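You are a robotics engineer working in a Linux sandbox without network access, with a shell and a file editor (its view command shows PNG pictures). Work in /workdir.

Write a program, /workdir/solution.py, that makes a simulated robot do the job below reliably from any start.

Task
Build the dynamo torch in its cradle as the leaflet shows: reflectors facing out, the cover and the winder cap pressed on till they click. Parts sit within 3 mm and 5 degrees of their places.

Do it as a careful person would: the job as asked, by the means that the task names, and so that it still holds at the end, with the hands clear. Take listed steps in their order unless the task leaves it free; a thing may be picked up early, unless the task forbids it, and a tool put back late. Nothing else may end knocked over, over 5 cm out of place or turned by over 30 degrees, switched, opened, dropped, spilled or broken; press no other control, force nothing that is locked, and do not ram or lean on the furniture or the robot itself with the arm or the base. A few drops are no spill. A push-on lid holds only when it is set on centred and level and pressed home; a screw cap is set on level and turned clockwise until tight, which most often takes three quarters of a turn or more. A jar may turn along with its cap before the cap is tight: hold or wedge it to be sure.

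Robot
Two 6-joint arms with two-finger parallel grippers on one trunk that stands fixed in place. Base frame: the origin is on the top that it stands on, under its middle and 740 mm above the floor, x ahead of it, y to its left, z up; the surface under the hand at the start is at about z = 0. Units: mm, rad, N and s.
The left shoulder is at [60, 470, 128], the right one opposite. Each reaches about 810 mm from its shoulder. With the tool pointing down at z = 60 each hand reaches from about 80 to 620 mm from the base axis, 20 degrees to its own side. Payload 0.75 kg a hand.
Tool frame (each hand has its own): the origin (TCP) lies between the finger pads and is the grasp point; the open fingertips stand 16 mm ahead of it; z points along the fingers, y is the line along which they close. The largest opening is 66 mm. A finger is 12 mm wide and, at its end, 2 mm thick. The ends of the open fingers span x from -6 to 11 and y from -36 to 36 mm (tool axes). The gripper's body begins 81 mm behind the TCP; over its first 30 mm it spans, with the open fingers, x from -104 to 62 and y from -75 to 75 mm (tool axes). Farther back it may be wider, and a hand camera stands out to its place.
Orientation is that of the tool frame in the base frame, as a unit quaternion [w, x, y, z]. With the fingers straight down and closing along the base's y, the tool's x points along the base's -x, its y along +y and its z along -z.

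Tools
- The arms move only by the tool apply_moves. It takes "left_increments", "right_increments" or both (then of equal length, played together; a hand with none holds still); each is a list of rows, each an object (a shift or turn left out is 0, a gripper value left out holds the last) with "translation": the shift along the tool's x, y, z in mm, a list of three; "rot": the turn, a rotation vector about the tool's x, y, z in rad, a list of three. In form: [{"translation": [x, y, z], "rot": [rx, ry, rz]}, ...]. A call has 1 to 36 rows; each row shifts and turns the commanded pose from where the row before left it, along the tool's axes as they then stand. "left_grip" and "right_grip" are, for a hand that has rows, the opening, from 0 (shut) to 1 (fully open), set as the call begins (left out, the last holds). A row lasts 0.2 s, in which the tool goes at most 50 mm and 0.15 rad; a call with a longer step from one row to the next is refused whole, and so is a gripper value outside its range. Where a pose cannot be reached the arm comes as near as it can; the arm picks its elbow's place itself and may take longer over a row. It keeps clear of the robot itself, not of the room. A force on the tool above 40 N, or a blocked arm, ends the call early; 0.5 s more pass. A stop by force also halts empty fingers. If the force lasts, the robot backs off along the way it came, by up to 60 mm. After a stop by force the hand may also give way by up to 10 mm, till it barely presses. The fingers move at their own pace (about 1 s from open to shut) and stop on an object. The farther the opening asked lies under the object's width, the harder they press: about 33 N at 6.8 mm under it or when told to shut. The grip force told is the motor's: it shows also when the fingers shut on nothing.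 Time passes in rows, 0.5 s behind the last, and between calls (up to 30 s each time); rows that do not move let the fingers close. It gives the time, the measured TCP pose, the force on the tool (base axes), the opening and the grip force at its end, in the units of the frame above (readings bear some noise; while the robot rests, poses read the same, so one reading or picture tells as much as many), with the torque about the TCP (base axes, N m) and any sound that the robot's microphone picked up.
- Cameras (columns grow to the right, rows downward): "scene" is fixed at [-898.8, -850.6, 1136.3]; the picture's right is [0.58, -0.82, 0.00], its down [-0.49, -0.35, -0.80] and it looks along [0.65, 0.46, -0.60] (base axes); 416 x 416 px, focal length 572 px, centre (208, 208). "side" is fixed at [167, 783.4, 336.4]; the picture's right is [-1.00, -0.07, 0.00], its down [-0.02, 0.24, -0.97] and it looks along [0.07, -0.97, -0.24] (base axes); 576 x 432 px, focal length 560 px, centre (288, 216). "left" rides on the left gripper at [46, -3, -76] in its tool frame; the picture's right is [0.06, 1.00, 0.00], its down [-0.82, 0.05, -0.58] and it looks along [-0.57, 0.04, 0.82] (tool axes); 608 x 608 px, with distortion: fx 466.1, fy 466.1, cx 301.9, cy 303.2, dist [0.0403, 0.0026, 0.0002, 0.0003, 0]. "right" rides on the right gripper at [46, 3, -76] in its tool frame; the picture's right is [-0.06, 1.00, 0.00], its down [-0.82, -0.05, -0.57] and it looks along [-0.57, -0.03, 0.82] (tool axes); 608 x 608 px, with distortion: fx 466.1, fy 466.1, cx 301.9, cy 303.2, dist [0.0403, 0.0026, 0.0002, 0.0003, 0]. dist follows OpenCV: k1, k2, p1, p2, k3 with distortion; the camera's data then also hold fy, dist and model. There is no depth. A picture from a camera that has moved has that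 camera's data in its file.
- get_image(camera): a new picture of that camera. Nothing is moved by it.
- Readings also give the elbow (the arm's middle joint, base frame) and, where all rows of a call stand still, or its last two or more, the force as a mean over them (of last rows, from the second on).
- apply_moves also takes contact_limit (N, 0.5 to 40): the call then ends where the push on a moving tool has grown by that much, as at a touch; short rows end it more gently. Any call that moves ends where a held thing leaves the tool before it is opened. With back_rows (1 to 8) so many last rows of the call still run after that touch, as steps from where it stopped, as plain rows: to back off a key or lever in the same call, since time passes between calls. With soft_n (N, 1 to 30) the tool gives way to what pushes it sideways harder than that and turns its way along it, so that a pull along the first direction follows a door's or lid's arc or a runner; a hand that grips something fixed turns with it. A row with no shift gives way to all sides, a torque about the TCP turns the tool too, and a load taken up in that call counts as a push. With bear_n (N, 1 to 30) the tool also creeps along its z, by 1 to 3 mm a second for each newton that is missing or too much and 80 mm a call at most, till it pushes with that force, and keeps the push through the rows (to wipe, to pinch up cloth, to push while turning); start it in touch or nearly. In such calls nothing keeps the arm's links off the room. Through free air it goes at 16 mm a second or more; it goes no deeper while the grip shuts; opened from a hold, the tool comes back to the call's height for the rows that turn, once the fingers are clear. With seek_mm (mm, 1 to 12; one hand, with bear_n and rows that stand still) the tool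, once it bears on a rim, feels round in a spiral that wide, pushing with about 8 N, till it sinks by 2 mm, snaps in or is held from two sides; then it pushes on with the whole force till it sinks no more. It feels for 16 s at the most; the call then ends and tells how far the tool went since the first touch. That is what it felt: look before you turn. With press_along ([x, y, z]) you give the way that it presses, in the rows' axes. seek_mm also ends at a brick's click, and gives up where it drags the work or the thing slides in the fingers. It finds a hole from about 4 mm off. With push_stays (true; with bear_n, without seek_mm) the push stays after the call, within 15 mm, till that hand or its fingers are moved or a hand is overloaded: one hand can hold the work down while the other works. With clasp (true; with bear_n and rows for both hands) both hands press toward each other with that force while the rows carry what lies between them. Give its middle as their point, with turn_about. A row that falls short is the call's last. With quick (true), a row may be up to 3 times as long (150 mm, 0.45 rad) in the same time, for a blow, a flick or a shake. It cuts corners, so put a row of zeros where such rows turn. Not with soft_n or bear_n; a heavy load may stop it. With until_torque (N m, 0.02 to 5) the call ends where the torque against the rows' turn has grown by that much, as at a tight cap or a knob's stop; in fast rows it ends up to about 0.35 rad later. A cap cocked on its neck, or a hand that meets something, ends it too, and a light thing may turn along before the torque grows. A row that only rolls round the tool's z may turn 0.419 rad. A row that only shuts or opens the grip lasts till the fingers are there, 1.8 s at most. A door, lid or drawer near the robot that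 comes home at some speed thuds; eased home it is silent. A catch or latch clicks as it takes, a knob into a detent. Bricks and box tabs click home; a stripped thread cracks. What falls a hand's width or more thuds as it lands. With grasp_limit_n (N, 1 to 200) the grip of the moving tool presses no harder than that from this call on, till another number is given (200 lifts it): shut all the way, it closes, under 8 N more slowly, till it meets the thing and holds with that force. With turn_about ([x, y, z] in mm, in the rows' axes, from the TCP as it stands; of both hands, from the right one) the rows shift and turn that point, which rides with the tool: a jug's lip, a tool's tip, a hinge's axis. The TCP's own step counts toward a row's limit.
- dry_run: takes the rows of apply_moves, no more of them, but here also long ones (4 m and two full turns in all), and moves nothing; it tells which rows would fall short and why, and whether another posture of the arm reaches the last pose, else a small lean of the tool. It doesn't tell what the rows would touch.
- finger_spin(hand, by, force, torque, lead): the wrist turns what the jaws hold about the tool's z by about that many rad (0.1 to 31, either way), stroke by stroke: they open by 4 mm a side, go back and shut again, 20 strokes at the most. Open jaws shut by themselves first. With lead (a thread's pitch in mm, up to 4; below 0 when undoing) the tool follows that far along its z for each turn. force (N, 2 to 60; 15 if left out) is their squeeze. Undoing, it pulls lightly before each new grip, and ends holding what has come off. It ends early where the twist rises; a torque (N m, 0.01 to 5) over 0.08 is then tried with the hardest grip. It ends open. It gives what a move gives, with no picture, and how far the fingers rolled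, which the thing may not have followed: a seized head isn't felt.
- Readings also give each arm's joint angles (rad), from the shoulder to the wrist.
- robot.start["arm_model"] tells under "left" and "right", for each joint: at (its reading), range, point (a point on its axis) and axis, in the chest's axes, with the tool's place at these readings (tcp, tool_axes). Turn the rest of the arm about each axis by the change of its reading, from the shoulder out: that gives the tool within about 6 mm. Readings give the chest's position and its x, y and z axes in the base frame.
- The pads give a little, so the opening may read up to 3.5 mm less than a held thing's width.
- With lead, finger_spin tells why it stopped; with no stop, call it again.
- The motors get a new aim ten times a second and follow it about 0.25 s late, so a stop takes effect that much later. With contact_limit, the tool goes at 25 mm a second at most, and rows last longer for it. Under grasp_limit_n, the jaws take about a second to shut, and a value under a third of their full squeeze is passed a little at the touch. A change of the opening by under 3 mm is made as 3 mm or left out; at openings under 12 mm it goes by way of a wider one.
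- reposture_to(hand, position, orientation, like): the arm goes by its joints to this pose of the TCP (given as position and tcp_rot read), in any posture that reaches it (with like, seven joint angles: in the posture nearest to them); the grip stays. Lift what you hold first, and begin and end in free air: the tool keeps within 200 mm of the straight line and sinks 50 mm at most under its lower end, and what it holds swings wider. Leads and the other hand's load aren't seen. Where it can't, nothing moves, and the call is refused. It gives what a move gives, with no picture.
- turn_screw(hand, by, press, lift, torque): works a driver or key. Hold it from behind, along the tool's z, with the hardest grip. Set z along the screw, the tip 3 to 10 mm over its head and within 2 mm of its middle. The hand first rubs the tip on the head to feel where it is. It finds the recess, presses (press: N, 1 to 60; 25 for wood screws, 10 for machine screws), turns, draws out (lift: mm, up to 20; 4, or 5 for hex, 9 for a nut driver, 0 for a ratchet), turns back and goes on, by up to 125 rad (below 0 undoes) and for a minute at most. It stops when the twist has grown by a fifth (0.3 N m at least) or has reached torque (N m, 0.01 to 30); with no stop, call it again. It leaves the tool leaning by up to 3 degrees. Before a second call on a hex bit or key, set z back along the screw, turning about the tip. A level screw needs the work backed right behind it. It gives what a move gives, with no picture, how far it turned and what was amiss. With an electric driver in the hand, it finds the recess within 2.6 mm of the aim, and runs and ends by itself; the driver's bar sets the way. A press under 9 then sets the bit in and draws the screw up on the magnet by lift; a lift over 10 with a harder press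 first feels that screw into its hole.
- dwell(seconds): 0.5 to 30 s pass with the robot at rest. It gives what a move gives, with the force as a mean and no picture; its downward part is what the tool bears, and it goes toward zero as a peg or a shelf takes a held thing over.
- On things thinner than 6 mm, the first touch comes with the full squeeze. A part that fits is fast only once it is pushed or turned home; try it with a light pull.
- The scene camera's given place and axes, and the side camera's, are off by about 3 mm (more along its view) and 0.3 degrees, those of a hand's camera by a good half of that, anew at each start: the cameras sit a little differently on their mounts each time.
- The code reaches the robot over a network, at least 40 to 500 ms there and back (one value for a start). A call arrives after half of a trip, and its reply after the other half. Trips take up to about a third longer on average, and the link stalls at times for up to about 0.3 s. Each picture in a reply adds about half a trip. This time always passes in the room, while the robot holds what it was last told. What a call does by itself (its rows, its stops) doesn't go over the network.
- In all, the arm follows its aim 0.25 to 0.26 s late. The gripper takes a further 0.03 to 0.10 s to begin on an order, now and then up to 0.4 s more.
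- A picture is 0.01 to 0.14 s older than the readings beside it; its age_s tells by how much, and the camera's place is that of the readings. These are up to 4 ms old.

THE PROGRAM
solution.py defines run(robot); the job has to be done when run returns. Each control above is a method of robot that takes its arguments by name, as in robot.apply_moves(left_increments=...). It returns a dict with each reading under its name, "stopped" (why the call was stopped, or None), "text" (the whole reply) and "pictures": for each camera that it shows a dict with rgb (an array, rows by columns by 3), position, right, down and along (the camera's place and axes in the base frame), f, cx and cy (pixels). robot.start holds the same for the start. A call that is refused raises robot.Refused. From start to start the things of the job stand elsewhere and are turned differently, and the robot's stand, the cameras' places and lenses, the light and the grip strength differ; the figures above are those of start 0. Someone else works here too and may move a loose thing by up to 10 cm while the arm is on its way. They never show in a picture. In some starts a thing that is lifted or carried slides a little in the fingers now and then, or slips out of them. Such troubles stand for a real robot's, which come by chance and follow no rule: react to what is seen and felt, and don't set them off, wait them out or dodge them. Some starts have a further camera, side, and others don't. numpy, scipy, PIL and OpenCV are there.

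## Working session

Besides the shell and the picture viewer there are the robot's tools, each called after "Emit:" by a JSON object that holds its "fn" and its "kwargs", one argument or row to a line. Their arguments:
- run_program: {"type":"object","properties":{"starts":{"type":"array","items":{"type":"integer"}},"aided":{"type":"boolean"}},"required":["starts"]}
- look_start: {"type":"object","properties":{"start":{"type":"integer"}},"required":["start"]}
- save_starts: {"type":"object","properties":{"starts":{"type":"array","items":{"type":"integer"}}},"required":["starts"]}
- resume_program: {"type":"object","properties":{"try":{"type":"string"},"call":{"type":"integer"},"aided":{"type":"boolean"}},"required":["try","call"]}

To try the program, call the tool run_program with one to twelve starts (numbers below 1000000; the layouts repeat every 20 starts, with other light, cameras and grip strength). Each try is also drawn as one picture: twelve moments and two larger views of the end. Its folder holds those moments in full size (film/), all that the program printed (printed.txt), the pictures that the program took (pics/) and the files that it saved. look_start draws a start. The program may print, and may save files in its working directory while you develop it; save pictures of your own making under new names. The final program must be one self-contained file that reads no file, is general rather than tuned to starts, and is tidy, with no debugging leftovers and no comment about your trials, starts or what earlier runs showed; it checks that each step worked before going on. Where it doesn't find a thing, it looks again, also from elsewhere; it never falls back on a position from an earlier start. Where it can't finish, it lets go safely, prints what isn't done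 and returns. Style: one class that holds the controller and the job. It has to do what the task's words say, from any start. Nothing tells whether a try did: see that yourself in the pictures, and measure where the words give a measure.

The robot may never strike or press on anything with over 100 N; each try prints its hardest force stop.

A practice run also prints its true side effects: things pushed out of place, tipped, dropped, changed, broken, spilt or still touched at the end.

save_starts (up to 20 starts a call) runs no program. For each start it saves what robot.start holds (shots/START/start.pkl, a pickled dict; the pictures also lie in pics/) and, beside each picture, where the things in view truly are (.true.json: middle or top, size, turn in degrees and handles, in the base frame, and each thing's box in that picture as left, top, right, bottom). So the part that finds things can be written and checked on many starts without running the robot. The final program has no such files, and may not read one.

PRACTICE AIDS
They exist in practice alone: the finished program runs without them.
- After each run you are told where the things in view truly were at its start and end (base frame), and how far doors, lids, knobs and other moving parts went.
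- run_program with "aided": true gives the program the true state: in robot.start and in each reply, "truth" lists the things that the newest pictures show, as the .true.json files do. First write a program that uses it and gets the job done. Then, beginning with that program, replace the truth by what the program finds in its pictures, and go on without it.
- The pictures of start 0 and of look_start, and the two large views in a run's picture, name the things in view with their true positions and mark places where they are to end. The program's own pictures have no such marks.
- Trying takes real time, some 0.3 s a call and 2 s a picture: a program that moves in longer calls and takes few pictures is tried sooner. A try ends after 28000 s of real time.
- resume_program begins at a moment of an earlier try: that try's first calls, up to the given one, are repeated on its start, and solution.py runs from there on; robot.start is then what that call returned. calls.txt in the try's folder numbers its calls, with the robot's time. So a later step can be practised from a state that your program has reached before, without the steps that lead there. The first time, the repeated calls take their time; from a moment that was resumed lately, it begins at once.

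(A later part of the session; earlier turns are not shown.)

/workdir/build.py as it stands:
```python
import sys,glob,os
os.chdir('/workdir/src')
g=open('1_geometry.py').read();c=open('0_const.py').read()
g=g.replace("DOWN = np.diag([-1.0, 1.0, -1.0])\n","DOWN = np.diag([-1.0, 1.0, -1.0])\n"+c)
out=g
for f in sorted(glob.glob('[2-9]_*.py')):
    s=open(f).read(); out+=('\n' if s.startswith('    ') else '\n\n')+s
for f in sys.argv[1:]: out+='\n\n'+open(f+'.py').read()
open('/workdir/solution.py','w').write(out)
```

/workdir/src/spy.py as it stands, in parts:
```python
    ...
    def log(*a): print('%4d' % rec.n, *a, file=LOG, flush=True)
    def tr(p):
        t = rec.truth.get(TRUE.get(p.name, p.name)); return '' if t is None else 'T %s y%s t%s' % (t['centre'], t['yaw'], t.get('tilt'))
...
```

```bash
cd /workdir && cat runs/013_start111/log.txt | cut -c1-170 | sed -n '1,400p' | awk 'NR>55' | head -150
```

```text
 218    load fit 0.45 n 35 [ 3.56  0.05 19.15] [0.06 0.42 0.01] open 10.3
 223    lower [ 0.5  -0.25] from [-0.13  0.11 15.39] to [ 0.6   0.4  12.78] 
 224    load fit 0.45 n 35 [ 3.57  0.04 19.15] [0.07 0.56 0.02] open 10.3
 232    lower [ 0.25 -0.5 ] from [ 0.2  -1.97 14.95] to [-0.62 -0.55 12.98] 
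 233    load fit 0.45 n 35 [ 3.55  0.08 19.13] [0.09 0.5  0.02] open 10.3
 241    lower [ 0.5 -0.5] from [-0.26 -0.64 16.48] to [-1.22  0.19 12.43] 
 242    load fit 0.41 n 31 [ 3.5   0.05 19.12] [0.13 0.36 0.02] open 10.3
 247    lower [ 0.5 -0.5] from [-0.18 -0.34 16.22] to [ 0.35 -0.85 12.81] 
 248    load fit 0.39 n 30 [ 3.48 -0.01 19.16] [0.17 0.42 0.02] open 10.3
 252    lower [0.75 0.  ] from [ 0.47 -0.38 15.16] to [ 0.61 -0.13 12.88] 
 253    load fit 0.43 n 33 [ 3.54  0.04 19.21] [0.17 0.77 0.02] open 10.3
 260    lower [0.25 1.  ] from [-0.26  0.79 15.39] to [ 0.35  0.05 12.7 ] 
 261    load fit 0.42 n 32 [ 3.55  0.03 19.15] [0.17 0.67 0.02] open 10.3
 266    lower [0.25 1.25] from [-0.56  1.21 15.57] to [ 0.56  1.73 12.88] 
 267    load fit 0.43 n 33 [ 3.56  0.03 19.18] [0.17 0.76 0.02] open 10.3
 273    lower [-0.5  -1.25] from [-0.41 -1.09 16.43] to [-0.32 -1.43 12.73] 
 274    load fit 0.43 n 33 [ 3.53  0.02 19.16] [0.18 0.66 0.02] open 10.3
 281    lower [ 1.5  -0.25] from [ 2.11 -0.17 15.75] to [ 1.36  0.05 12.76] 
 282    load fit 0.42 n 32 [ 3.51  0.03 19.17] [0.2  0.61 0.02] open 10.3
 288    lower [-0.25  1.25] from [-0.55  1.   16.95] to [-0.31  0.98 12.85] 
 289    load fit 0.44 n 34 [ 3.52  0.03 19.2 ] [0.2  0.71 0.02] open 10.3
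 298    lower [ 1.25 -1.  ] from [ 0.5  -0.91 16.73] to [ 0.47 -1.46 12.92] 
 299    load fit 0.43 n 33 [ 3.51  0.04 19.2 ] [0.2  0.76 0.01] open 10.3
 306    lower [-1.5  -0.75] from [-1.22 -1.06 14.91] to [-1.95 -0.89 12.71] 
 307    load fit 0.44 n 34 [ 3.52  0.04 19.14] [0.2  0.66 0.01] open 10.3
 314    lower [1.25 1.  ] from [ 1.13  0.64 15.28] to [ 0.56  0.41 12.8 ] 
 315    load fit 0.44 n 34 [ 3.54  0.04 19.12] [0.2  0.78 0.01] open 10.3
 323    lower [ 1.5 -1. ] from [ 1.62 -0.85 15.29] to [ 0.86 -1.39 12.9 ] 
 324    load fit 0.45 n 34 [ 3.53  0.03 19.07] [0.21 0.7  0.01] open 10.3
 329    lower [1.5 1. ] from [ 0.89  1.33 15.55] to [ 1.95  1.42 12.75] 
 330    load fit 0.43 n 33 [ 3.54  0.03 19.06] [0.21 0.75 0.  ] open 10.3
 336    lower [-1. -1.] from [-1.33 -0.39 16.35] to [-0.97 -0.11 12.76] 
 337    load fit 0.43 n 33 [ 3.55  0.04 19.02] [0.21 0.73 0.01] open 10.3
 342    lower [-1.    1.75] from [-1.61  1.53 15.99] to [-0.9   1.86 12.89] 
 343    load fit 0.45 n 34 [ 3.56  0.04 18.99] [0.2  0.78 0.01] open 10.3
 352    lower [ 1.75 -0.75] from [ 1.21  0.04 16.93] to [ 0.78 -0.33 12.84] 
 353    load fit 0.45 n 34 [ 3.58  0.05 18.98] [0.2  0.84 0.01] open 10.3
 361    lower [-1.  -1.5] from [-0.27 -0.72 15.02] to [-1.4  -1.12 12.95] 
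 362    load fit 0.43 n 33 [ 3.58  0.05 18.92] [0.21 0.73 0.01] open 10.3
 367    lower [ 2.   -0.75] from [ 2.01 -0.09 15.29] to [ 1.61 -0.93 13.21] 
 368    load fit 0.45 n 34 [ 3.58  0.05 18.94] [0.21 0.8  0.01] open 10.3
 378    lower [-2.    0.75] from [-2.5   1.18 16.47] to [-2.22  0.51  3.29] 
 379    load fit 0.43 n 31 [ 3.52  0.08 18.98] [0.19 0.74 0.01] open 10.3
 386    seated small gear fit 0.62 n 75 [-1.64  0.12  0.89 -0.12  0.26  0.  ] T [314.0, -73.0, 36.0] y-160.0 t0
 386 == plan drive gear right gap 47 
 389 locate drive gear True suits 0.96 fit 0.73 n 181 [ -0.8   -0.81  -0.12 -16.  ] [ 203.78 -136.93   -0.12] -16 T [201.0, -134.0, 15.0] y77.0 t0
 389 == plan drive gear right gap 43 
 392 locate drive gear True suits 0.96 fit 0.74 n 161 [-0.25  0.15 -0.11  2.  ] [ 203.58 -136.72   -0.23] -14 T [201.0, -134.0, 15.0] y77.0 t0
 394 locate drive gear True suits 0.96 fit 0.68 n 159 [ 0.25 -0.19 -0.19 -2.  ] [ 203.78 -136.96   -0.42] -16 T [201.0, -134.0, 15.0] y77.0 t0
 400    load fit 0.50 n 56 [ 1.66 -0.02 29.98] [-0.    1.29 -0.09] open 7.0
 403    load fit 0.50 n 56 [ 2.04 -0.04 28.95] [-0.01  2.35 -0.11] open 7.0
 403    seat fit 0.68 n 216 [ 0.    0.18 -0.04]
 412    lower [0. 0.] from [ 0.5  -0.18 12.27] to [-0.69  0.52 -0.2 ] 
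 413    load fit 0.51 n 50 [ 2.04 -0.07 28.89] [-0.03  2.5  -0.14] open 6.8
 420    seated drive gear fit 0.66 n 148 [-0.83  0.56 -0.84  0.03  0.08 -0.18] T [312.0, -101.0, 52.0] y-6.0 t0
 420 == plan cover right gap 80 
 423 locate cover True suits 0.95 fit 0.88 n 167 [-6.78 -0.17 -1.3   1.6 ] [ 394.83 -303.79   -1.3 ] 137 T [394.0, -300.0, 13.0] y137.0 t0
 423 == plan cover right gap 80 
 426 locate cover True suits 0.93 fit 0.79 n 123 [ 0.29 -0.42 -0.28  0.02] [ 394.91 -303.28   -1.57] 137 T [394.0, -300.0, 13.0] y137.0 t0
 428 locate cover True suits 0.93 fit 0.78 n 121 [-0.16  0.09  0.2   0.04] [ 394.96 -303.45   -1.38] 137 T [394.0, -300.0, 13.0] y137.0 t0
 434    load fit 0.76 n 100 [ 1.54 -0.1  23.5 ] [ 0.04  0.18 -0.05] open 55.0
 438    load fit 0.62 n 81 [ 1.5  -0.07 23.64] [0.09 0.14 0.12] open 55.0
 438    seat fit 0.00 n 0 [0. 0. 0.]
 447       heard snap
 449    lower [0. 0.] from [ 0.29  0.22 24.37] to [ 0.12  0.07 -0.5 ] click
 450    load fit 0.82 n 94 [ 2.11 -0.09 23.18] [ 0.11  0.22 -0.03] open 55.0
 456    seated cover fit 0.99 n 142 [-0.68 -0.15 -0.24 -0.03 -0.05 -0.02] T [316.0, -58.0, 35.0] y-95.0 t0
 456 == plan winder right gap 45 
 459 locate winder True suits 0.92 fit 0.68 n 162 [-0.15  1.49 -0.42  3.86] [ 156.07 -306.09   -0.42] -116 T [165.0, -283.0, 13.0] y-116.0 t0
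 459 == plan winder right gap 43 
 462 locate winder True suits 0.94 fit 0.78 n 187 [ 0.01 -0.03  0.26  0.02] [ 156.03 -306.09   -0.16] -116 T [165.0, -283.0, 13.0] y-116.0 t0
 464 locate winder True suits 0.92 fit 0.76 n 184 [ 0.28 -0.05  0.11 -0.04] [ 155.87 -306.31   -0.05] -116 T [165.0, -283.0, 13.0] y-116.0 t0
 470    load fit 0.83 n 172 [ 1.34 -0.05 16.99] [  0.78  -0.01 179.67] open 18.2
 473    load fit 0.82 n 170 [ 1.11 -0.05 17.4 ] [  0.21   0.07 179.63] open 18.2
 473    seat fit 0.88 n 177 [ 0.26  0.46 -0.01]
 482    lower [0. 0.] from [-0.3  -0.38 15.26] to [-0.11 -0.18  0.46] 
 483    load fit 0.77 n 149 [ 1.08 -0.17 17.43] [  0.15   0.   179.53] open 18.2
 490    seated winder fit 0.80 n 185 [-0.06  0.16  0.4   0.26 -1.45 -0.06] T [314.0, -77.0, 62.0] y-95.0 t1
 490 == plan winder cap right gap 74 
 493 locate winder cap True suits 0.96 fit 0.96 n 52 [-0.68 -0.06  0.08 -0.  ] [ 219.89 -271.47    0.08] 0 T [219.0, -269.0, 6.0] y-112.0 t0
 493 == plan winder cap right gap 75 
 496 locate winder cap False suits 0.00 fit 0.96 n 52 [0. 0. 0. 0.] [ 219.89 -271.47    0.08] 0 T [199.0, -318.0, 6.0] y-113.0 t0
 496 !! winder cap: the winder cap is not where it was
 496 == plan winder cap right gap 75 
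 499 locate winder cap False suits 0.00 fit 0.96 n 52 [0. 0. 0. 0.] [ 219.89 -271.47    0.08] 0 T [199.0, -318.0, 6.0] y-113.0 t0
 505 find winder cap 3 [ 199.13 -320.4 ] 0 T [199.0, -318.0, 6.0] y-113.0 t0
 508 locate winder cap True suits 0.95 fit 0.96 n 52 [-0.32  0.22  0.01 -0.  ] [ 198.82 -320.18    0.01] 0 T [199.0, -318.0, 6.0] y-113.0 t0
 508 == plan winder cap right gap 50 
 511 locate winder cap True suits 0.96 fit 0.93 n 42 [ 0.1  -0.2   0.14 -0.  ] [ 198.91 -320.37    0.14] 0 T [199.0, -318.0, 6.0] y-113.0 t0
 513 locate winder cap True suits 0.96 fit 0.96 n 43 [ 0.02 -0.1  -0.05  0.  ] [ 198.93 -320.48    0.1 ] 0 T [199.0, -318.0, 6.0] y-113.0 t0
 519    load fit 0.91 n 21 [ 0.92 -0.06 18.54] [-0.01 -0.2  -0.  ] open 14.4
 522    load fit 0.74 n 17 [ 1.05 -0.1  18.19] [-0.01 -0.14 -0.  ] open 14.4
 522    seat fit 1.00 n 118 [-0.    0.27 -0.04]
 526    lower [0. 0.] from [ 0.2  -0.49  9.73] to [-1.55  0.69  5.37] 
 527    load fit 1.00 n 23 [ 1.15 -0.08 17.99] [-0.02 -0.08 -0.  ] open 14.4
 532    lower [0. 0.] from [-0.18  0.28  8.94] to [-1.27  0.63  5.56] 
 533    load fit 0.96 n 22 [ 1.18 -0.08 17.92] [-0.01 -0.17 -0.  ] open 14.4
 538    lower [0. 0.] from [-0.38  0.58  8.22] to [-1.2   0.2   5.63] 
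 539    load fit 0.96 n 22 [ 1.21 -0.08 17.89] [-0.01 -0.01 -0.  ] open 14.4
 544    lower [0.25 0.  ] from [0.43 0.38 7.96] to [-1.05  0.24  5.67] 
 545    load fit 0.96 n 22 [ 1.21 -0.08 17.87] [ 0.   -0.04 -0.  ] open 14.4
 552    lower [0.25 0.  ] from [ 0.02 -0.43  9.27] to [ 0.46 -0.18  5.77] 
 553    load fit 0.96 n 22 [ 1.14 -0.08 17.98] [ 0.01 -0.06 -0.  ] open 14.4
 557    lower [0.   0.25] from [ 0.53 -0.12  9.55] to [-0.49  0.65  5.87] 
 558    load fit 0.96 n 22 [ 1.12 -0.08 18.  ] [ 0.01 -0.03 -0.  ] open 14.4
 563    lower [ 0.  -0.5] from [ 0.47 -0.75  8.62] to [ 0.   -0.42  5.74] 
 564    load fit 1.00 n 23 [ 1.13 -0.1  18.01] [ 0.01  0.   -0.  ] open 14.4
 569    lower [0.5  0.75] from [0.68 0.41 8.33] to [0.56 0.84 5.54] 
 570    load fit 0.91 n 21 [ 1.09 -0.08 18.07] [ 0.02  0.01 -0.  ] open 14.4
 578    lower [-0.25 -1.  ] from [-1.11 -1.25  8.96] to [-1.35 -0.83  5.78] 
 579    load fit 1.00 n 23 [ 1.17 -0.09 17.93] [ 0.03  0.04 -0.  ] open 14.4
 587    lower [ 0.25 -1.  ] from [ 0.56 -1.81  8.21] to [-0.57 -0.85  5.52] 
 588    load fit 0.96 n 22 [ 1.25 -0.09 17.71] [ 0.04 -0.14 -0.  ] open 14.4
 595    lower [ 1.  -0.5] from [ 1.28 -0.16  9.54] to [ 0.31 -0.33  5.95] 
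 596    load fit 0.91 n 21 [ 1.14 -0.08 17.93] [ 0.04 -0.06 -0.  ] open 14.4
 600    lower [ 1.25 -0.25] from [ 0.53 -0.31  7.83] to [ 0.41 -0.    5.63] 
 601    load fit 1.00 n 23 [ 1.11 -0.09 17.98] [ 0.05 -0.05 -0.  ] open 14.4
 606    lower [ 0.75 -1.25] from [ 1.01 -0.93  8.76] to [ 0.61 -0.84  5.37] 
 607    load fit 1.00 n 23 [ 1.09 -0.1  18.02] [ 0.05 -0.02 -0.  ] open 14.4
 612    lower [0.   1.25] from [0.65 1.38 8.81] to [-1.56  1.37  5.34] 
 613    load fit 1.00 n 23 [ 1.22 -0.07 17.84] [ 0.06  0.14 -0.  ] open 14.4
 619    lower [1.5  0.25] from [1.52 0.38 8.8 ] to [ 0.92 -0.55  5.6 ] 
 620    load fit 0.91 n 21 [ 1.15 -0.08 17.9 ] [ 0.07  0.03 -0.  ] open 14.4
 626    lower [0.25 1.25] from [-0.07  0.56  8.33] to [-1.19  1.32  5.75] 
 627    load fit 0.96 n 22 [ 1.2  -0.07 17.85] [ 0.07  0.21 -0.  ] open 14.4
 632    lower [0.25 1.25] from [0.45 1.69 8.49] to [-0.96  1.03  5.49] 
 633    load fit 1.00 n 23 [ 1.16 -0.07 17.88] [ 0.07  0.07 -0.  ] open 14.4
 641    lower [1.25 0.75] from [1.4  0.01 7.75] to [0.63 0.69 5.67] 
 642    load fit 0.96 n 22 [ 1.1  -0.06 17.99] [ 0.08  0.07 -0.  ] open 14.4
 647    lower [ 0.   -1.75] from [-0.52 -1.83  9.35] to [-0.39 -1.51  5.66] 
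 648    load fit 0.91 n 21 [ 1.12 -0.08 17.94] [ 0.09  0.02 -0.  ] open 14.4
 656    lower [1.75 0.25] from [2.98 1.13 9.01] to [0.73 0.6  5.42] 
 657    load fit 1.00 n 23 [ 1.08 -0.07 17.99] [ 0.1 -0.  -0. ] open 14.4
 662    lower [0.25 1.75] from [0.34 1.8  9.06] to [-0.76  1.78  5.37] 
 663    load fit 1.00 n 23 [ 1.1  -0.06 17.94] [ 0.1  -0.06 -0.  ] open 14.4
 668    lower [1.75 0.25] from [ 2.31 -0.15  7.91] to [1.37 0.89 5.52] 
 669    load fit 0.96 n 22 [ 1.12 -0.04 17.88] [ 0.1   0.04 -0.  ] open 14.4
 675    lower [ 2.   -0.25] from [ 2.23 -0.74  8.77] to [ 0.79 -0.03  5.78] 
 676    load fit 0.96 n 22 [ 1.12 -0.08 17.93] [ 0.11  0.08 -0.  ] open 14.4
 681    lower [ 0.75 -1.75] from [ 0.93 -1.36  8.5 ] to [-0.07 -2.27  5.53] 
 682    load fit 0.96 n 22 [ 1.15 -0.09 17.86] [ 0.12  0.05 -0.  ] open 14.4
 687    lower [0.25 1.75] from [0.15 1.92 9.27] to [-0.72  2.79  5.79] 
 688    load fit 0.91 n 21 [ 1.13 -0.06 17.92] [ 0.12  0.2  -0.  ] open 14.4
 689 !! winder cap: the winder cap does not go into its place
 693    load fit 1.00 n 23 [ 1.06 -0.06 18.1 ] [0.11 0.51 0.  ] open 14.4
 697    lower [0 0] from [-0.72  0.05  3.21] to [0.56 0.19 0.11] 
 700 == plan winder cap right gap 26 
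 703 locate winder cap True suits 0.96 fit 0.96 n 52 [-0.18 -0.26  0.02 -0.  ] [ 300.05 -220.42    0.02] 0 T [299.0, -217.0, 6.0] y-113.0 t0
 703 == plan winder cap right gap 26 
 706 locate winder cap True suits 0.96 fit 0.96 n 43 [0.18 0.23 0.06 0.  ] [ 300.23 -220.19    0.08] 0 T [299.0, -217.0, 6.0] y-113.0 t0
```

```bash
cd /workdir && cat dev/sv.py dev/s5.py dev/s6.py; ls runs/013_start111; cat start0/pics/000_scene.json | head -30
```

```text
import sys,os,subprocess,time
sys.path.insert(0,'/workdir/dev')
from load import *
subprocess.run('cd /workdir && cp solution.py /tmp/keep.py && python3 build.py aid && mv solution.py dev/sol.py && mv /tmp/keep.py solution.py',shell=True)
from sol import *
RUNS=['010_start%d'%n for n in (20,23,24,25,28,29,30,32,33,35,36,37)]
def setup(run,calibrated=True):
    d=load(run);b=TorchBuilder(SimpleNamespace(start=d['start']));e=d['extra'];V={'survey':[],'shell':[]}
    for arm,off,m in zip(b.arms,e['offsets'],e['mounts']):
        raw=[]
        for tag,hand,i,read,op in e['log']:
            if hand==arm.hand:
                arm.read=read;arm.opening=op;raw.append((tag,make_view(getpic(d,i),arm)))
        arm.tint=table_tint([v for t,v in raw if t=='survey'])
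        if calibrated: arm.offset=off;arm.mount=arm.finger_mount=m
        else: arm.mount=arm.finger_mount=measure_mount([develop(v) for t,v in raw[:7:2]])
        for t,v in raw: V[t].append(develop(v))
    rec=SimpleNamespace(truth=e['truth'])
    t=rec.truth['leaflet'];rec.leaflet=upright(*t['centre'][:2], 0, t['yaw'] * DEG) @ pose((0, -96, 0))
    return b,V,rec,e
from s6 import *
for s in range(20):
    b=layout(s);out=[];t=time.time()
    for p in PARTS:
        if p not in b.places: out.append('   ??   ');continue
        try:
            g=b.plan(p);o='%s%3d'%(g.arm.hand[0],g.gap)
            if g.onward is not None:
                l=untwist(pose(R=DOWN)@upright(0,0,0,-yaw_of(g.tool@pose(R=DOWN)))@g.tool)[3:5]/DEG
                b.places[p]=g.onward;g2=b.plan(p);o+='(%d,%d)>%d,%d %s%3d'%(*l.round(),*g.onward[:2,3],g2.arm.hand[0],g2.gap)
        except Trouble as e: o='NONE'
        out.append(o)
        b.places[p]=b.seat(p);b.fitted.append(p)
    print('%2d'%s,' | '.join(out),'%.0fs'%(time.time()-t))
from sv import *
import json,glob
def layout(s):
    st=pickle.load(open(f'/workdir/shots/{s}/start.pkl','rb'));tr={}
    for f in glob.glob(f'/workdir/shots/{s}/pics/*.true.json'):
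        for t in json.load(open(f))['things']: tr[t['name']]=t
    if s in (17,): tr.update(load('010_start37')['extra']['truth'])
    rec=SimpleNamespace(truth=tr);b=TorchBuilder(SimpleNamespace(start=st))
    t=tr['leaflet'];b.leaflet=upright(*t['centre'][:2], 0, t['yaw'] * DEG) @ pose((0, -96, 0))
    for p in [SHELL]+PARTS:
        try:b.places[p]=true_pose(rec,p)
        except KeyError: print('missing',s,p.name)
    return b
if __name__=='__main__':
  for s,p in ((4,CELLS),(4,CAP),(10,REFLECTOR),(10,DYNAMO),(14,DRIVE_GEAR),(16,CELLS),(13,REFLECTOR),(14,WINDER),(2,WINDER),(12,REFLECTOR)):
    b=layout(s)
    for q in PARTS[:PARTS.index(p)]: b.places[q]=b.seat(q)
    print(s,p.name,b.places[p][:2,3],round(yaw_of(b.places[p])/DEG),'in leaflet',six(inv(b.leaflet)@b.places[p])[[0,1,5]],'shell',b.places[SHELL][:2,3])
    for arm in b.arms:
        o=[]
        step = 30 * DEG if p.period == 0 else min(p.period, 180 * DEG)
        for turn in np.arange(round(360*DEG/step))*step:
            T=b.places[p]@inv(b.grip_pose(p,turn));q=posture(arm,T);q2=posture(arm,raised(T,60))
            if q is None or q2 is None: o.append('-');continue
            hand,links=body_points(arm,np.array([q,q2]),min(66,p.width+18));H=hand.reshape(-1,3);L=links.reshape(-1,3)
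            g=dict(trunk=trunk_distance(H).min(),trunkL=trunk_distance(L).min()-35,leaf=leaflet_distance(apply(inv(b.leaflet),H)).min(),leafL=leaflet_distance(apply(inv(b.leaflet),L)).min()-35,plinth=plinth_distance(arm,H).min())
            for k,T in b.places.items():
                if k is not p: g[k.name]=k.distance(apply(inv(T),H)).min()
            k=min(g,key=g.get);o.append('%s %d'%(k,g[k]))
        print('   ',arm.hand,'dist %d'%np.linalg.norm((b.places[p][:3,3]-arm.points[1])[:2]),o)
  print(arm.points,arm.limits)
calls.txt
film
film.png
log.txt
pics
printed.txt
rec.pkl
solution.py
{"position": [-898.8, -850.6, 1136.3], "right": [0.5762, -0.8173, 0.0], "down": [-0.4936, -0.348, -0.797], "along": [0.6514, 0.4593, -0.6039], "f": 571.5, "cx": 208.0, "cy": 208.0, "age_s": 0.056}
```

```bash
cd /workdir && cat runs/013_start111/log.txt | cut -c1-170 | sed -n '1,56p'; echo ...; cat runs/013_start111/log.txt | cut -c1-170 | tail -n +206
```

```text
  46 find shell 14 [307.23 -44.09] 90 T [316.0, -59.0, 29.0] y-95.0 t0
  62 learn right 7 [ 0.1   0.04  0.21 -0.98 -0.4   1.19]
  79 learn left 7 [-0.13  0.22 -0.38  1.69 -1.6  -1.27]
  79 find cover 24 [ 389.92 -299.11] 135 T [394.0, -300.0, 13.0] y137.0 t0
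  79 find winder 24 [ 154.71 -305.48] -120 T [165.0, -283.0, 13.0] y-116.0 t0
  79 find reflector block 24 [295.26 161.09] -45 T [289.0, 165.0, 13.0] y-40.0 t0
  79 find drive gear 24 [ 204.58 -136.13] 0 T [201.0, -134.0, 15.0] y77.0 t0
  79 find cell pack 24 [190.85 212.03] 90 T [186.0, 214.0, 11.0] y-86.0 t0
  79 find small gear 24 [142.03  98.1 ] 0 T [138.0, 100.0, 7.0] y-60.0 t0
  79 find dynamo 24 [240.03  -7.65] 0 T [237.0, -5.0, 9.0] y-97.0 t0
  79 find winder cap 24 [ 220.57 -271.41] 0 T [219.0, -269.0, 6.0] y-112.0 t0
  79 == plan reflector block left gap 76 
  82 locate reflector block True suits 0.73 fit 0.92 n 272 [-1.4   0.02  0.69  4.12] [294.29 162.1    0.69] -41 T [289.0, 165.0, 13.0] y-40.0 t0
  82 == plan reflector block left gap 75 
  85 locate reflector block True suits 0.94 fit 0.83 n 156 [ 1.17 -0.7  -0.12  0.01] [294.72 160.8    0.57] -41 T [289.0, 165.0, 13.0] y-40.0 t0
  87 locate reflector block True suits 0.92 fit 0.83 n 176 [ 0.14  0.18  0.01 -0.01] [294.94 160.85   0.58] -41 T [289.0, 165.0, 13.0] y-40.0 t0
  93    load fit 0.83 n 123 [ 1.92  0.16 26.19] [  -0.47    0.04 -179.97] open 43.2
  97    load fit 0.91 n 136 [ 2.03  0.11 25.68] [   0.72    0.15 -179.88] open 43.2
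  97    seat fit 0.72 n 285 [ 0.26 -0.32  0.01]
 108    lower [0. 0.] from [-0.72  0.05 12.52] to [ 0.47 -0.21  0.27] 
 109    load fit 0.85 n 96 [ 2.24  0.12 25.43] [   0.56    0.18 -179.85] open 43.2
 116    seated reflector block fit 1.00 n 155 [ 0.82 -0.54  0.51  0.17 -0.46 -0.03] T [320.0, -5.0, 29.0] y-95.0 t0
 116 == plan cell pack left gap 88 
 119 locate cell pack True suits 0.83 fit 0.86 n 137 [-0.13  0.4   0.03  3.65] [190.45 211.9    0.03] 94 T [186.0, 214.0, 11.0] y-86.0 t0
 119 == plan cell pack left gap 85 
 122 locate cell pack True suits 0.85 fit 0.84 n 127 [-0.22 -0.12  0.56 -0.12] [190.58 211.69   0.6 ] 94 T [186.0, 214.0, 11.0] y-86.0 t0
 124 locate cell pack True suits 0.84 fit 0.84 n 133 [-0.07  0.02  0.13  0.17] [190.57 211.62   0.73] 94 T [186.0, 214.0, 11.0] y-86.0 t0
 130    load fit 0.81 n 91 [ 3.31  0.09 27.45] [ 0.01  0.8  -0.01] open 32.8
 133    load fit 0.80 n 90 [ 3.52  0.05 26.79] [ 0.06  0.6  -0.05] open 32.8
 133    seat fit 0.66 n 312 [ 0.02  0.44 -0.04]
 143    lower [0. 0.] from [ 0.26 -0.03  8.09] to [-1.05  0.24  0.95] 
 144    load fit 0.62 n 53 [ 3.29  0.08 26.84] [ 0.05  0.06 -0.09] open 32.8
 151    seated cell pack fit 0.93 n 95 [-0.06  0.88  1.01 -0.1  -1.67  0.09] T [318.0, -28.0, 27.0] y-95.0 t0
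 151 == plan dynamo right gap 24 
 156 locate dynamo True suits 0.81 fit 0.79 n 79 [ 0.14  0.11 -0.27  0.  ] [240.17  -7.53  -0.27] 0 T [237.0, -5.0, 9.0] y-97.0 t0
 156 == plan dynamo right gap 24 
 159 locate dynamo True suits 0.79 fit 0.69 n 72 [-0.05 -0.05 -0.17  0.  ] [240.12  -7.59  -0.43] 0 T [237.0, -5.0, 9.0] y-97.0 t0
 163 locate dynamo True suits 0.81 fit 0.71 n 83 [-0.03  0.12  0.29 -0.  ] [240.09  -7.47  -0.14] 0 T [237.0, -5.0, 9.0] y-97.0 t0
 171    load fit 0.77 n 54 [ 0.97 -0.06 19.81] [ 0.01 -1.    0.  ] open 20.4
 174    load fit 0.77 n 58 [ 1.08 -0.13 19.6 ] [-0.02 -0.96 -0.  ] open 20.4
 174    seat fit 0.64 n 313 [-0.64 -0.07 -0.23]
 179    lower [0. 0.] from [-0.23 -0.52  8.64] to [-0.57  0.2   0.65] 
 180    load fit 0.57 n 30 [ 0.98 -0.12 19.66] [-0.02 -1.31 -0.01] open 20.4
 187    seated dynamo fit 0.69 n 53 [-1.31 -0.24 -0.09 -0.62 -0.59 -0.26] T [316.0, -52.0, 25.0] y165.0 t0
 187 == plan small gear right gap 71 
 190 locate small gear True suits 0.96 fit 0.84 n 103 [-0.34 -0.42  0.15  0.  ] [141.69  97.68   0.15] 0 T [138.0, 100.0, 7.0] y-60.0 t0
 190 == plan small gear right gap 70 
 193 locate small gear True suits 0.97 fit 0.78 n 90 [ 0.22 -0.05  0.17  0.  ] [141.91  97.63   0.32] 0 T [138.0, 100.0, 7.0] y-60.0 t0
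 196 locate small gear True suits 0.97 fit 0.69 n 79 [-0.4   0.05  0.49 -0.  ] [141.51  97.68   0.81] 0 T [138.0, 100.0, 7.0] y-60.0 t0
 204    load fit 0.55 n 34 [ 3.58  0.11 19.18] [-0.01  0.35  0.  ] open 10.4
 207    load fit 0.44 n 34 [ 3.62  0.07 19.17] [0.01 0.39 0.01] open 10.3
 207    seat fit 0.60 n 278 [-0.84 -0.07 -0.03]
 211    lower [0. 0.] from [ 0.2  -0.09 13.14] to [-0.88  0.78 12.97] 
 212    load fit 0.47 n 36 [ 3.57  0.04 19.1 ] [0.04 0.26 0.01] open 10.3
 217    lower [0.25 0.  ] from [ 0.27  0.48 16.03] to [-0.49  0.15 12.94] 
 218    load fit 0.45 n 35 [ 3.56  0.05 19.15] [0.06 0.42 0.01] open 10.3
...
 708 locate winder cap True suits 0.95 fit 0.93 n 42 [-0.22 -0.11 -0.24 -0.  ] [ 300.01 -220.31   -0.16] 0 T [299.0, -217.0, 6.0] y-113.0 t0
 714    load fit 1.00 n 23 [ 1.55 -0.04 18.85] [ 0.01  0.32 -0.  ] open 14.4
 717    load fit 0.88 n 21 [ 1.82 -0.08 21.04] [ 0.    0.11 -0.  ] open 14.4
 717    seat fit 1.00 n 118 [-0.    0.1  -0.03]
 725    lower [0. 0.] from [-0.   -0.13  9.18] to [-0.24  0.22  5.8 ] 
 726    load fit 0.88 n 21 [ 1.82 -0.1  21.07] [ 0.01  0.08 -0.  ] open 14.4
 731    lower [ 0.25 -0.25] from [-0.12  0.41  8.76] to [0.28 0.44 5.58] 
 732    load fit 0.88 n 21 [ 1.81 -0.11 21.1 ] [ 0.02  0.22 -0.  ] open 14.4
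 736    lower [ 0.  -0.5] from [-0.14  0.28  8.84] to [-0.92  0.77  5.64] 
 737    load fit 0.88 n 21 [ 1.81 -0.1  21.09] [ 0.03  0.22 -0.  ] open 14.4
 745    lower [ 0.   -0.75] from [ 0.53 -1.09  8.53] to [-0.83  0.02  5.86] 
 746    load fit 0.88 n 21 [ 1.82 -0.12 21.1 ] [ 0.03  0.32 -0.  ] open 14.4
 751    lower [ 0.25 -0.75] from [-0.01 -0.25  9.14] to [ 0.53 -0.2   5.84] 
 752    load fit 0.88 n 21 [ 1.79 -0.1  21.17] [ 0.04  0.39 -0.  ] open 14.4
 757    lower [ 0. -1.] from [-0.27 -1.58  8.36] to [-0.33 -0.8   5.56] 
 758    load fit 0.88 n 21 [ 1.81 -0.11 21.14] [ 0.05  0.38 -0.  ] open 14.4
 763    lower [ 0.75 -0.75] from [ 0.26 -0.74  7.9 ] to [ 0.38 -0.65  5.6 ] 
 764    load fit 0.92 n 22 [ 1.81 -0.1  21.12] [ 0.06  0.29 -0.  ] open 14.4
 771    lower [0.75 1.  ] from [0.87 1.3  8.51] to [0.91 0.33 5.72] 
 772    load fit 0.88 n 21 [ 1.8  -0.1  21.16] [ 0.06  0.33 -0.  ] open 14.4
 778    lower [0.25 1.25] from [-0.07  1.04  9.47] to [-0.37  1.33  5.68] 
 779    load fit 0.96 n 23 [ 1.81 -0.09 21.11] [ 0.07  0.29 -0.  ] open 14.4
 784    lower [-1. -1.] from [-1.69 -1.4   8.92] to [-1.29 -0.95  5.33] 
 785    load fit 0.96 n 23 [ 1.92 -0.09 20.96] [ 0.08  0.45 -0.  ] open 14.4
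 790    lower [ 1. -1.] from [ 0.74 -1.54  8.87] to [ 0.52 -0.76  5.89] 
 791    load fit 0.92 n 22 [ 1.86 -0.11 21.05] [ 0.08  0.49 -0.  ] open 14.4
 796    lower [0.75 1.25] from [1.43 0.94 9.09] to [-0.67  1.82  5.6 ] 
 797    load fit 0.83 n 20 [ 1.82 -0.07 21.09] [ 0.09  0.43 -0.  ] open 14.4
 803    lower [0.75 1.25] from [0.35 1.07 7.64] to [0.53 1.8  5.66] 
 804    load fit 0.92 n 22 [ 1.83 -0.07 21.11] [ 0.1   0.42 -0.  ] open 14.4
 809    lower [ 1.75 -0.25] from [ 1.76 -0.14  9.13] to [1.91 0.09 5.74] 
 810    load fit 0.88 n 21 [ 1.81 -0.11 21.18] [0.1  0.64 0.  ] open 14.4
 817    lower [ 0.   -1.75] from [ 0.29 -2.27  7.95] to [-0.45 -1.79  5.46] 
 818    load fit 0.88 n 21 [ 1.84 -0.11 21.13] [0.1  0.69 0.  ] open 14.4
 825    lower [-1.75  0.25] from [-1.68  0.18  7.7 ] to [-2.34  1.17  0.62] 
 826    load fit 0.96 n 23 [ 1.93 -0.1  20.99] [0.1  0.75 0.  ] open 14.4
 831       heard snap
 832    press True 6 sank 1.0 F [1.8, 0.8, 20.9]
 838    seated winder cap fit 0.93 n 42 [-1.51  0.89  0.42  0.14  0.27  0.  ] T [313.0, -101.0, 67.0] y152.0 t0
 840 !! time 1041.3 840 fitted 8
```

```bash
cd /workdir && cat > dev/st.py <<'E'
import sys,glob,re,numpy as np
for f in sorted(sum([glob.glob('/workdir/runs/'+a+'/log.txt') for a in sys.argv[1:]],[])):
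    out=[];n=0;last=None;tr=[]
    for l in open(f):
        if 'lower' in l:
            n+=1;m=re.findall(r'\[([^\]]*)\]',l);last=np.array(m[-1].split(),float)
        if '== plan' in l: n=0
        if 'seated' in l:
            out.append('%2d(%4.1f,%4.1f)'%(n,*last[:2]))
        if '!!' in l: tr.append(l.split('!!')[1].strip().split(': ')[-1][:40])
    print(f.split('/')[-2][4:].ljust(9),' '.join(out),'|',tr[:4])
E
python3 dev/st.py '01[123]_*'
```

```text
start1     1( 0.8, 0.4)  1( 0.7,-0.0)  1( 0.6, 0.1)  1(-1.7,-0.7)  1(-0.8,-0.2)  1( 0.1, 0.4)  1(-1.1, 0.1)  1(-1.0, 0.5) | ['the dynamo is not where it was', 'time 551.2 388 fitted 8']
start4     1(-0.5, 0.2)  1(-1.3, 0.8)  1(-1.0, 0.1)  1(-0.8,-0.6)  1(-0.8, 0.2)  1( 0.0, 0.0)  1(-1.7, 0.5)  1(-0.8, 0.4) | ['time 679.4 498 fitted 8']
start100   1( 0.2, 0.4)  1(-0.8,-0.5)  1(-0.1,-0.4)  1(-0.3, 0.1)  1(-0.7, 0.4)  1(-0.1, 0.0)  1(-0.6, 0.1)  1(-1.3, 0.5) | ['the drive gear is not where it was', 'time 488.0 377 fitted 8']
start102   1( 0.7, 0.6)  1(-1.4,-0.1)  1(-0.5,-0.5)  1( 0.4,-0.5)  1(-0.8, 0.5)  1(-0.2, 0.8) | ['the fingers do not get down beside the w', 'the fingers do not get down beside the w', 'the fingers do not get down beside the w', 'the fingers do not get down beside the w']
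start103   1( 0.1, 0.6)  1(-0.5, 0.7)  1(-1.0,-0.3)  1(-0.8,-0.2)  1(-0.3, 0.2)  1( 0.5, 0.6)  2(-0.0,-0.6)  1(-0.9, 0.2) | ['time 642.5 375 fitted 8']
start105   1( 0.6, 0.1)  1(-0.3,-0.4)  1(-0.5,-0.4)  1(-0.8,-0.1)  1( 0.3,-0.0)  1(-0.1,-0.1)  1(-0.1,-0.4)  1(-0.1,-0.5) | ['time 577.5 442 fitted 8']
start106   1( 1.1,-0.5)  1(-0.4, 0.2)  1(-1.0,-0.6)  1(-0.5,-0.4)  1(-0.2,-0.0)  1(-0.3, 0.7)  1(-0.6, 0.0)  1(-0.3, 0.2) | ['time 558.0 409 fitted 8']
start107   1( 0.4, 0.4)  1(-1.0,-0.0)  1( 0.9,-0.0)  1(-1.0, 0.8)  1(-0.5, 0.0)  1( 0.1, 0.3)  1(-0.2, 0.2)  1(-1.1, 0.4) | ['the reflector block is not where it was', 'time 593.9 381 fitted 8']
start108   1( 0.5, 0.3)  1(-0.7,-0.3)  1(-0.2,-0.6)  1(-0.5,-0.1)  1(-0.7,-0.2)  1( 0.0, 0.3)  1( 0.3,-0.1)  1(-1.0,-0.8) | ['time 493.1 385 fitted 8']
start109   1( 1.6, 1.0)  1(-0.2,-0.0)  1( 0.3, 0.3)  1(-1.0,-0.2)  1(-0.2, 0.3)  1( 0.1, 0.7)  1(-0.6, 0.4)  2(-0.2, 0.7) | ['the reflector block is not where it was', 'time 534.1 437 fitted 8']
start110   1( 0.1, 0.3)  1(-1.3,-0.1)  1(-0.1, 0.1) 11(-1.8,-1.0)  1(-0.2, 0.1)  1( 0.5, 0.8)  1(-0.0,-0.6)  2(-1.1,-0.4) | ['time 922.4 595 fitted 8']
start111   1( 0.5,-0.2)  1(-1.1, 0.2)  1(-0.6, 0.2) 23(-2.2, 0.5)  1(-0.7, 0.5)  1( 0.1, 0.1)  1(-0.1,-0.2) 16(-2.3, 1.2) | ['the winder cap is not where it was', 'the winder cap does not go into its plac', 'time 1041.3 840 fitted 8']
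start112   1( 0.7,-0.1)  1(-1.8,-0.1)  1(-0.7,-0.3)  1(-1.7, 0.0)  1( 0.3, 0.5)  1( 1.1,-0.7)  1(-0.6, 0.0)  5(-1.1, 0.2) | ['the fingers have no good hold of the dri', 'time 632.9 443 fitted 8']
start113   1( 0.4,-0.4)  1(-1.1, 0.2)  1(-0.2,-0.4)  1(-1.0, 0.1)  1(-1.6, 0.6)  1(-0.9, 0.6)  1(-1.2, 0.6)  1(-0.9,-0.4) | ['the reflector block is not where it was', 'time 551.9 398 fitted 8']
start114   1( 0.9,-0.6)  1(-1.0, 0.1)  1(-0.5,-0.1)  2(-1.5, 0.2)  1(-1.2, 0.2)  1( 0.7, 0.3)  1( 0.1,-0.3) 22(-2.6, 0.1) | ['the drive gear has moved', 'the cover is not where it was', 'time 798.1 681 fitted 8']
start115   1(-0.7, 0.4)  1(-1.0, 0.1)  1(-0.3, 0.2)  1(-0.6, 0.1)  1(-0.4, 0.4)  1( 0.4,-0.1)  1(-0.9, 0.4)  1(-0.7, 0.4) | ['the cover is not where it was', 'time 603.8 400 fitted 8']
start116   1(-0.4, 0.7) | ['the reflector block is not where it was', 'the fingers do not get down beside the r', 'no arm can bring the cell pack to its pl', 'no arm can bring the cell pack to its pl']
start117   1( 0.2,-0.4)  1(-0.3,-0.3)  1( 0.3,-0.1)  1(-1.5, 0.1)  1(-0.8,-0.1)  1( 0.4, 0.3)  1( 0.4,-0.1)  1(-1.2,-0.1) | ['time 654.6 416 fitted 8']
start118   1(-0.4,-0.1)  1(-0.4, 0.6)  1(-0.2, 0.2)  2(-0.9, 0.3)  1(-0.2,-0.1)  1(-0.9, 0.4)  1(-1.0, 0.6)  1(-0.2,-0.1) | ['time 549.9 407 fitted 8']
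start119   1( 0.0, 0.6)  1(-1.4,-0.0)  1(-0.8,-0.5)  1(-0.8, 0.1)  2(-0.9,-0.3)  1( 0.5, 1.2)  1(-0.2, 0.5)  3(-0.5,-1.4) | ['the drive gear is not where it was', 'time 585.1 470 fitted 8']
```

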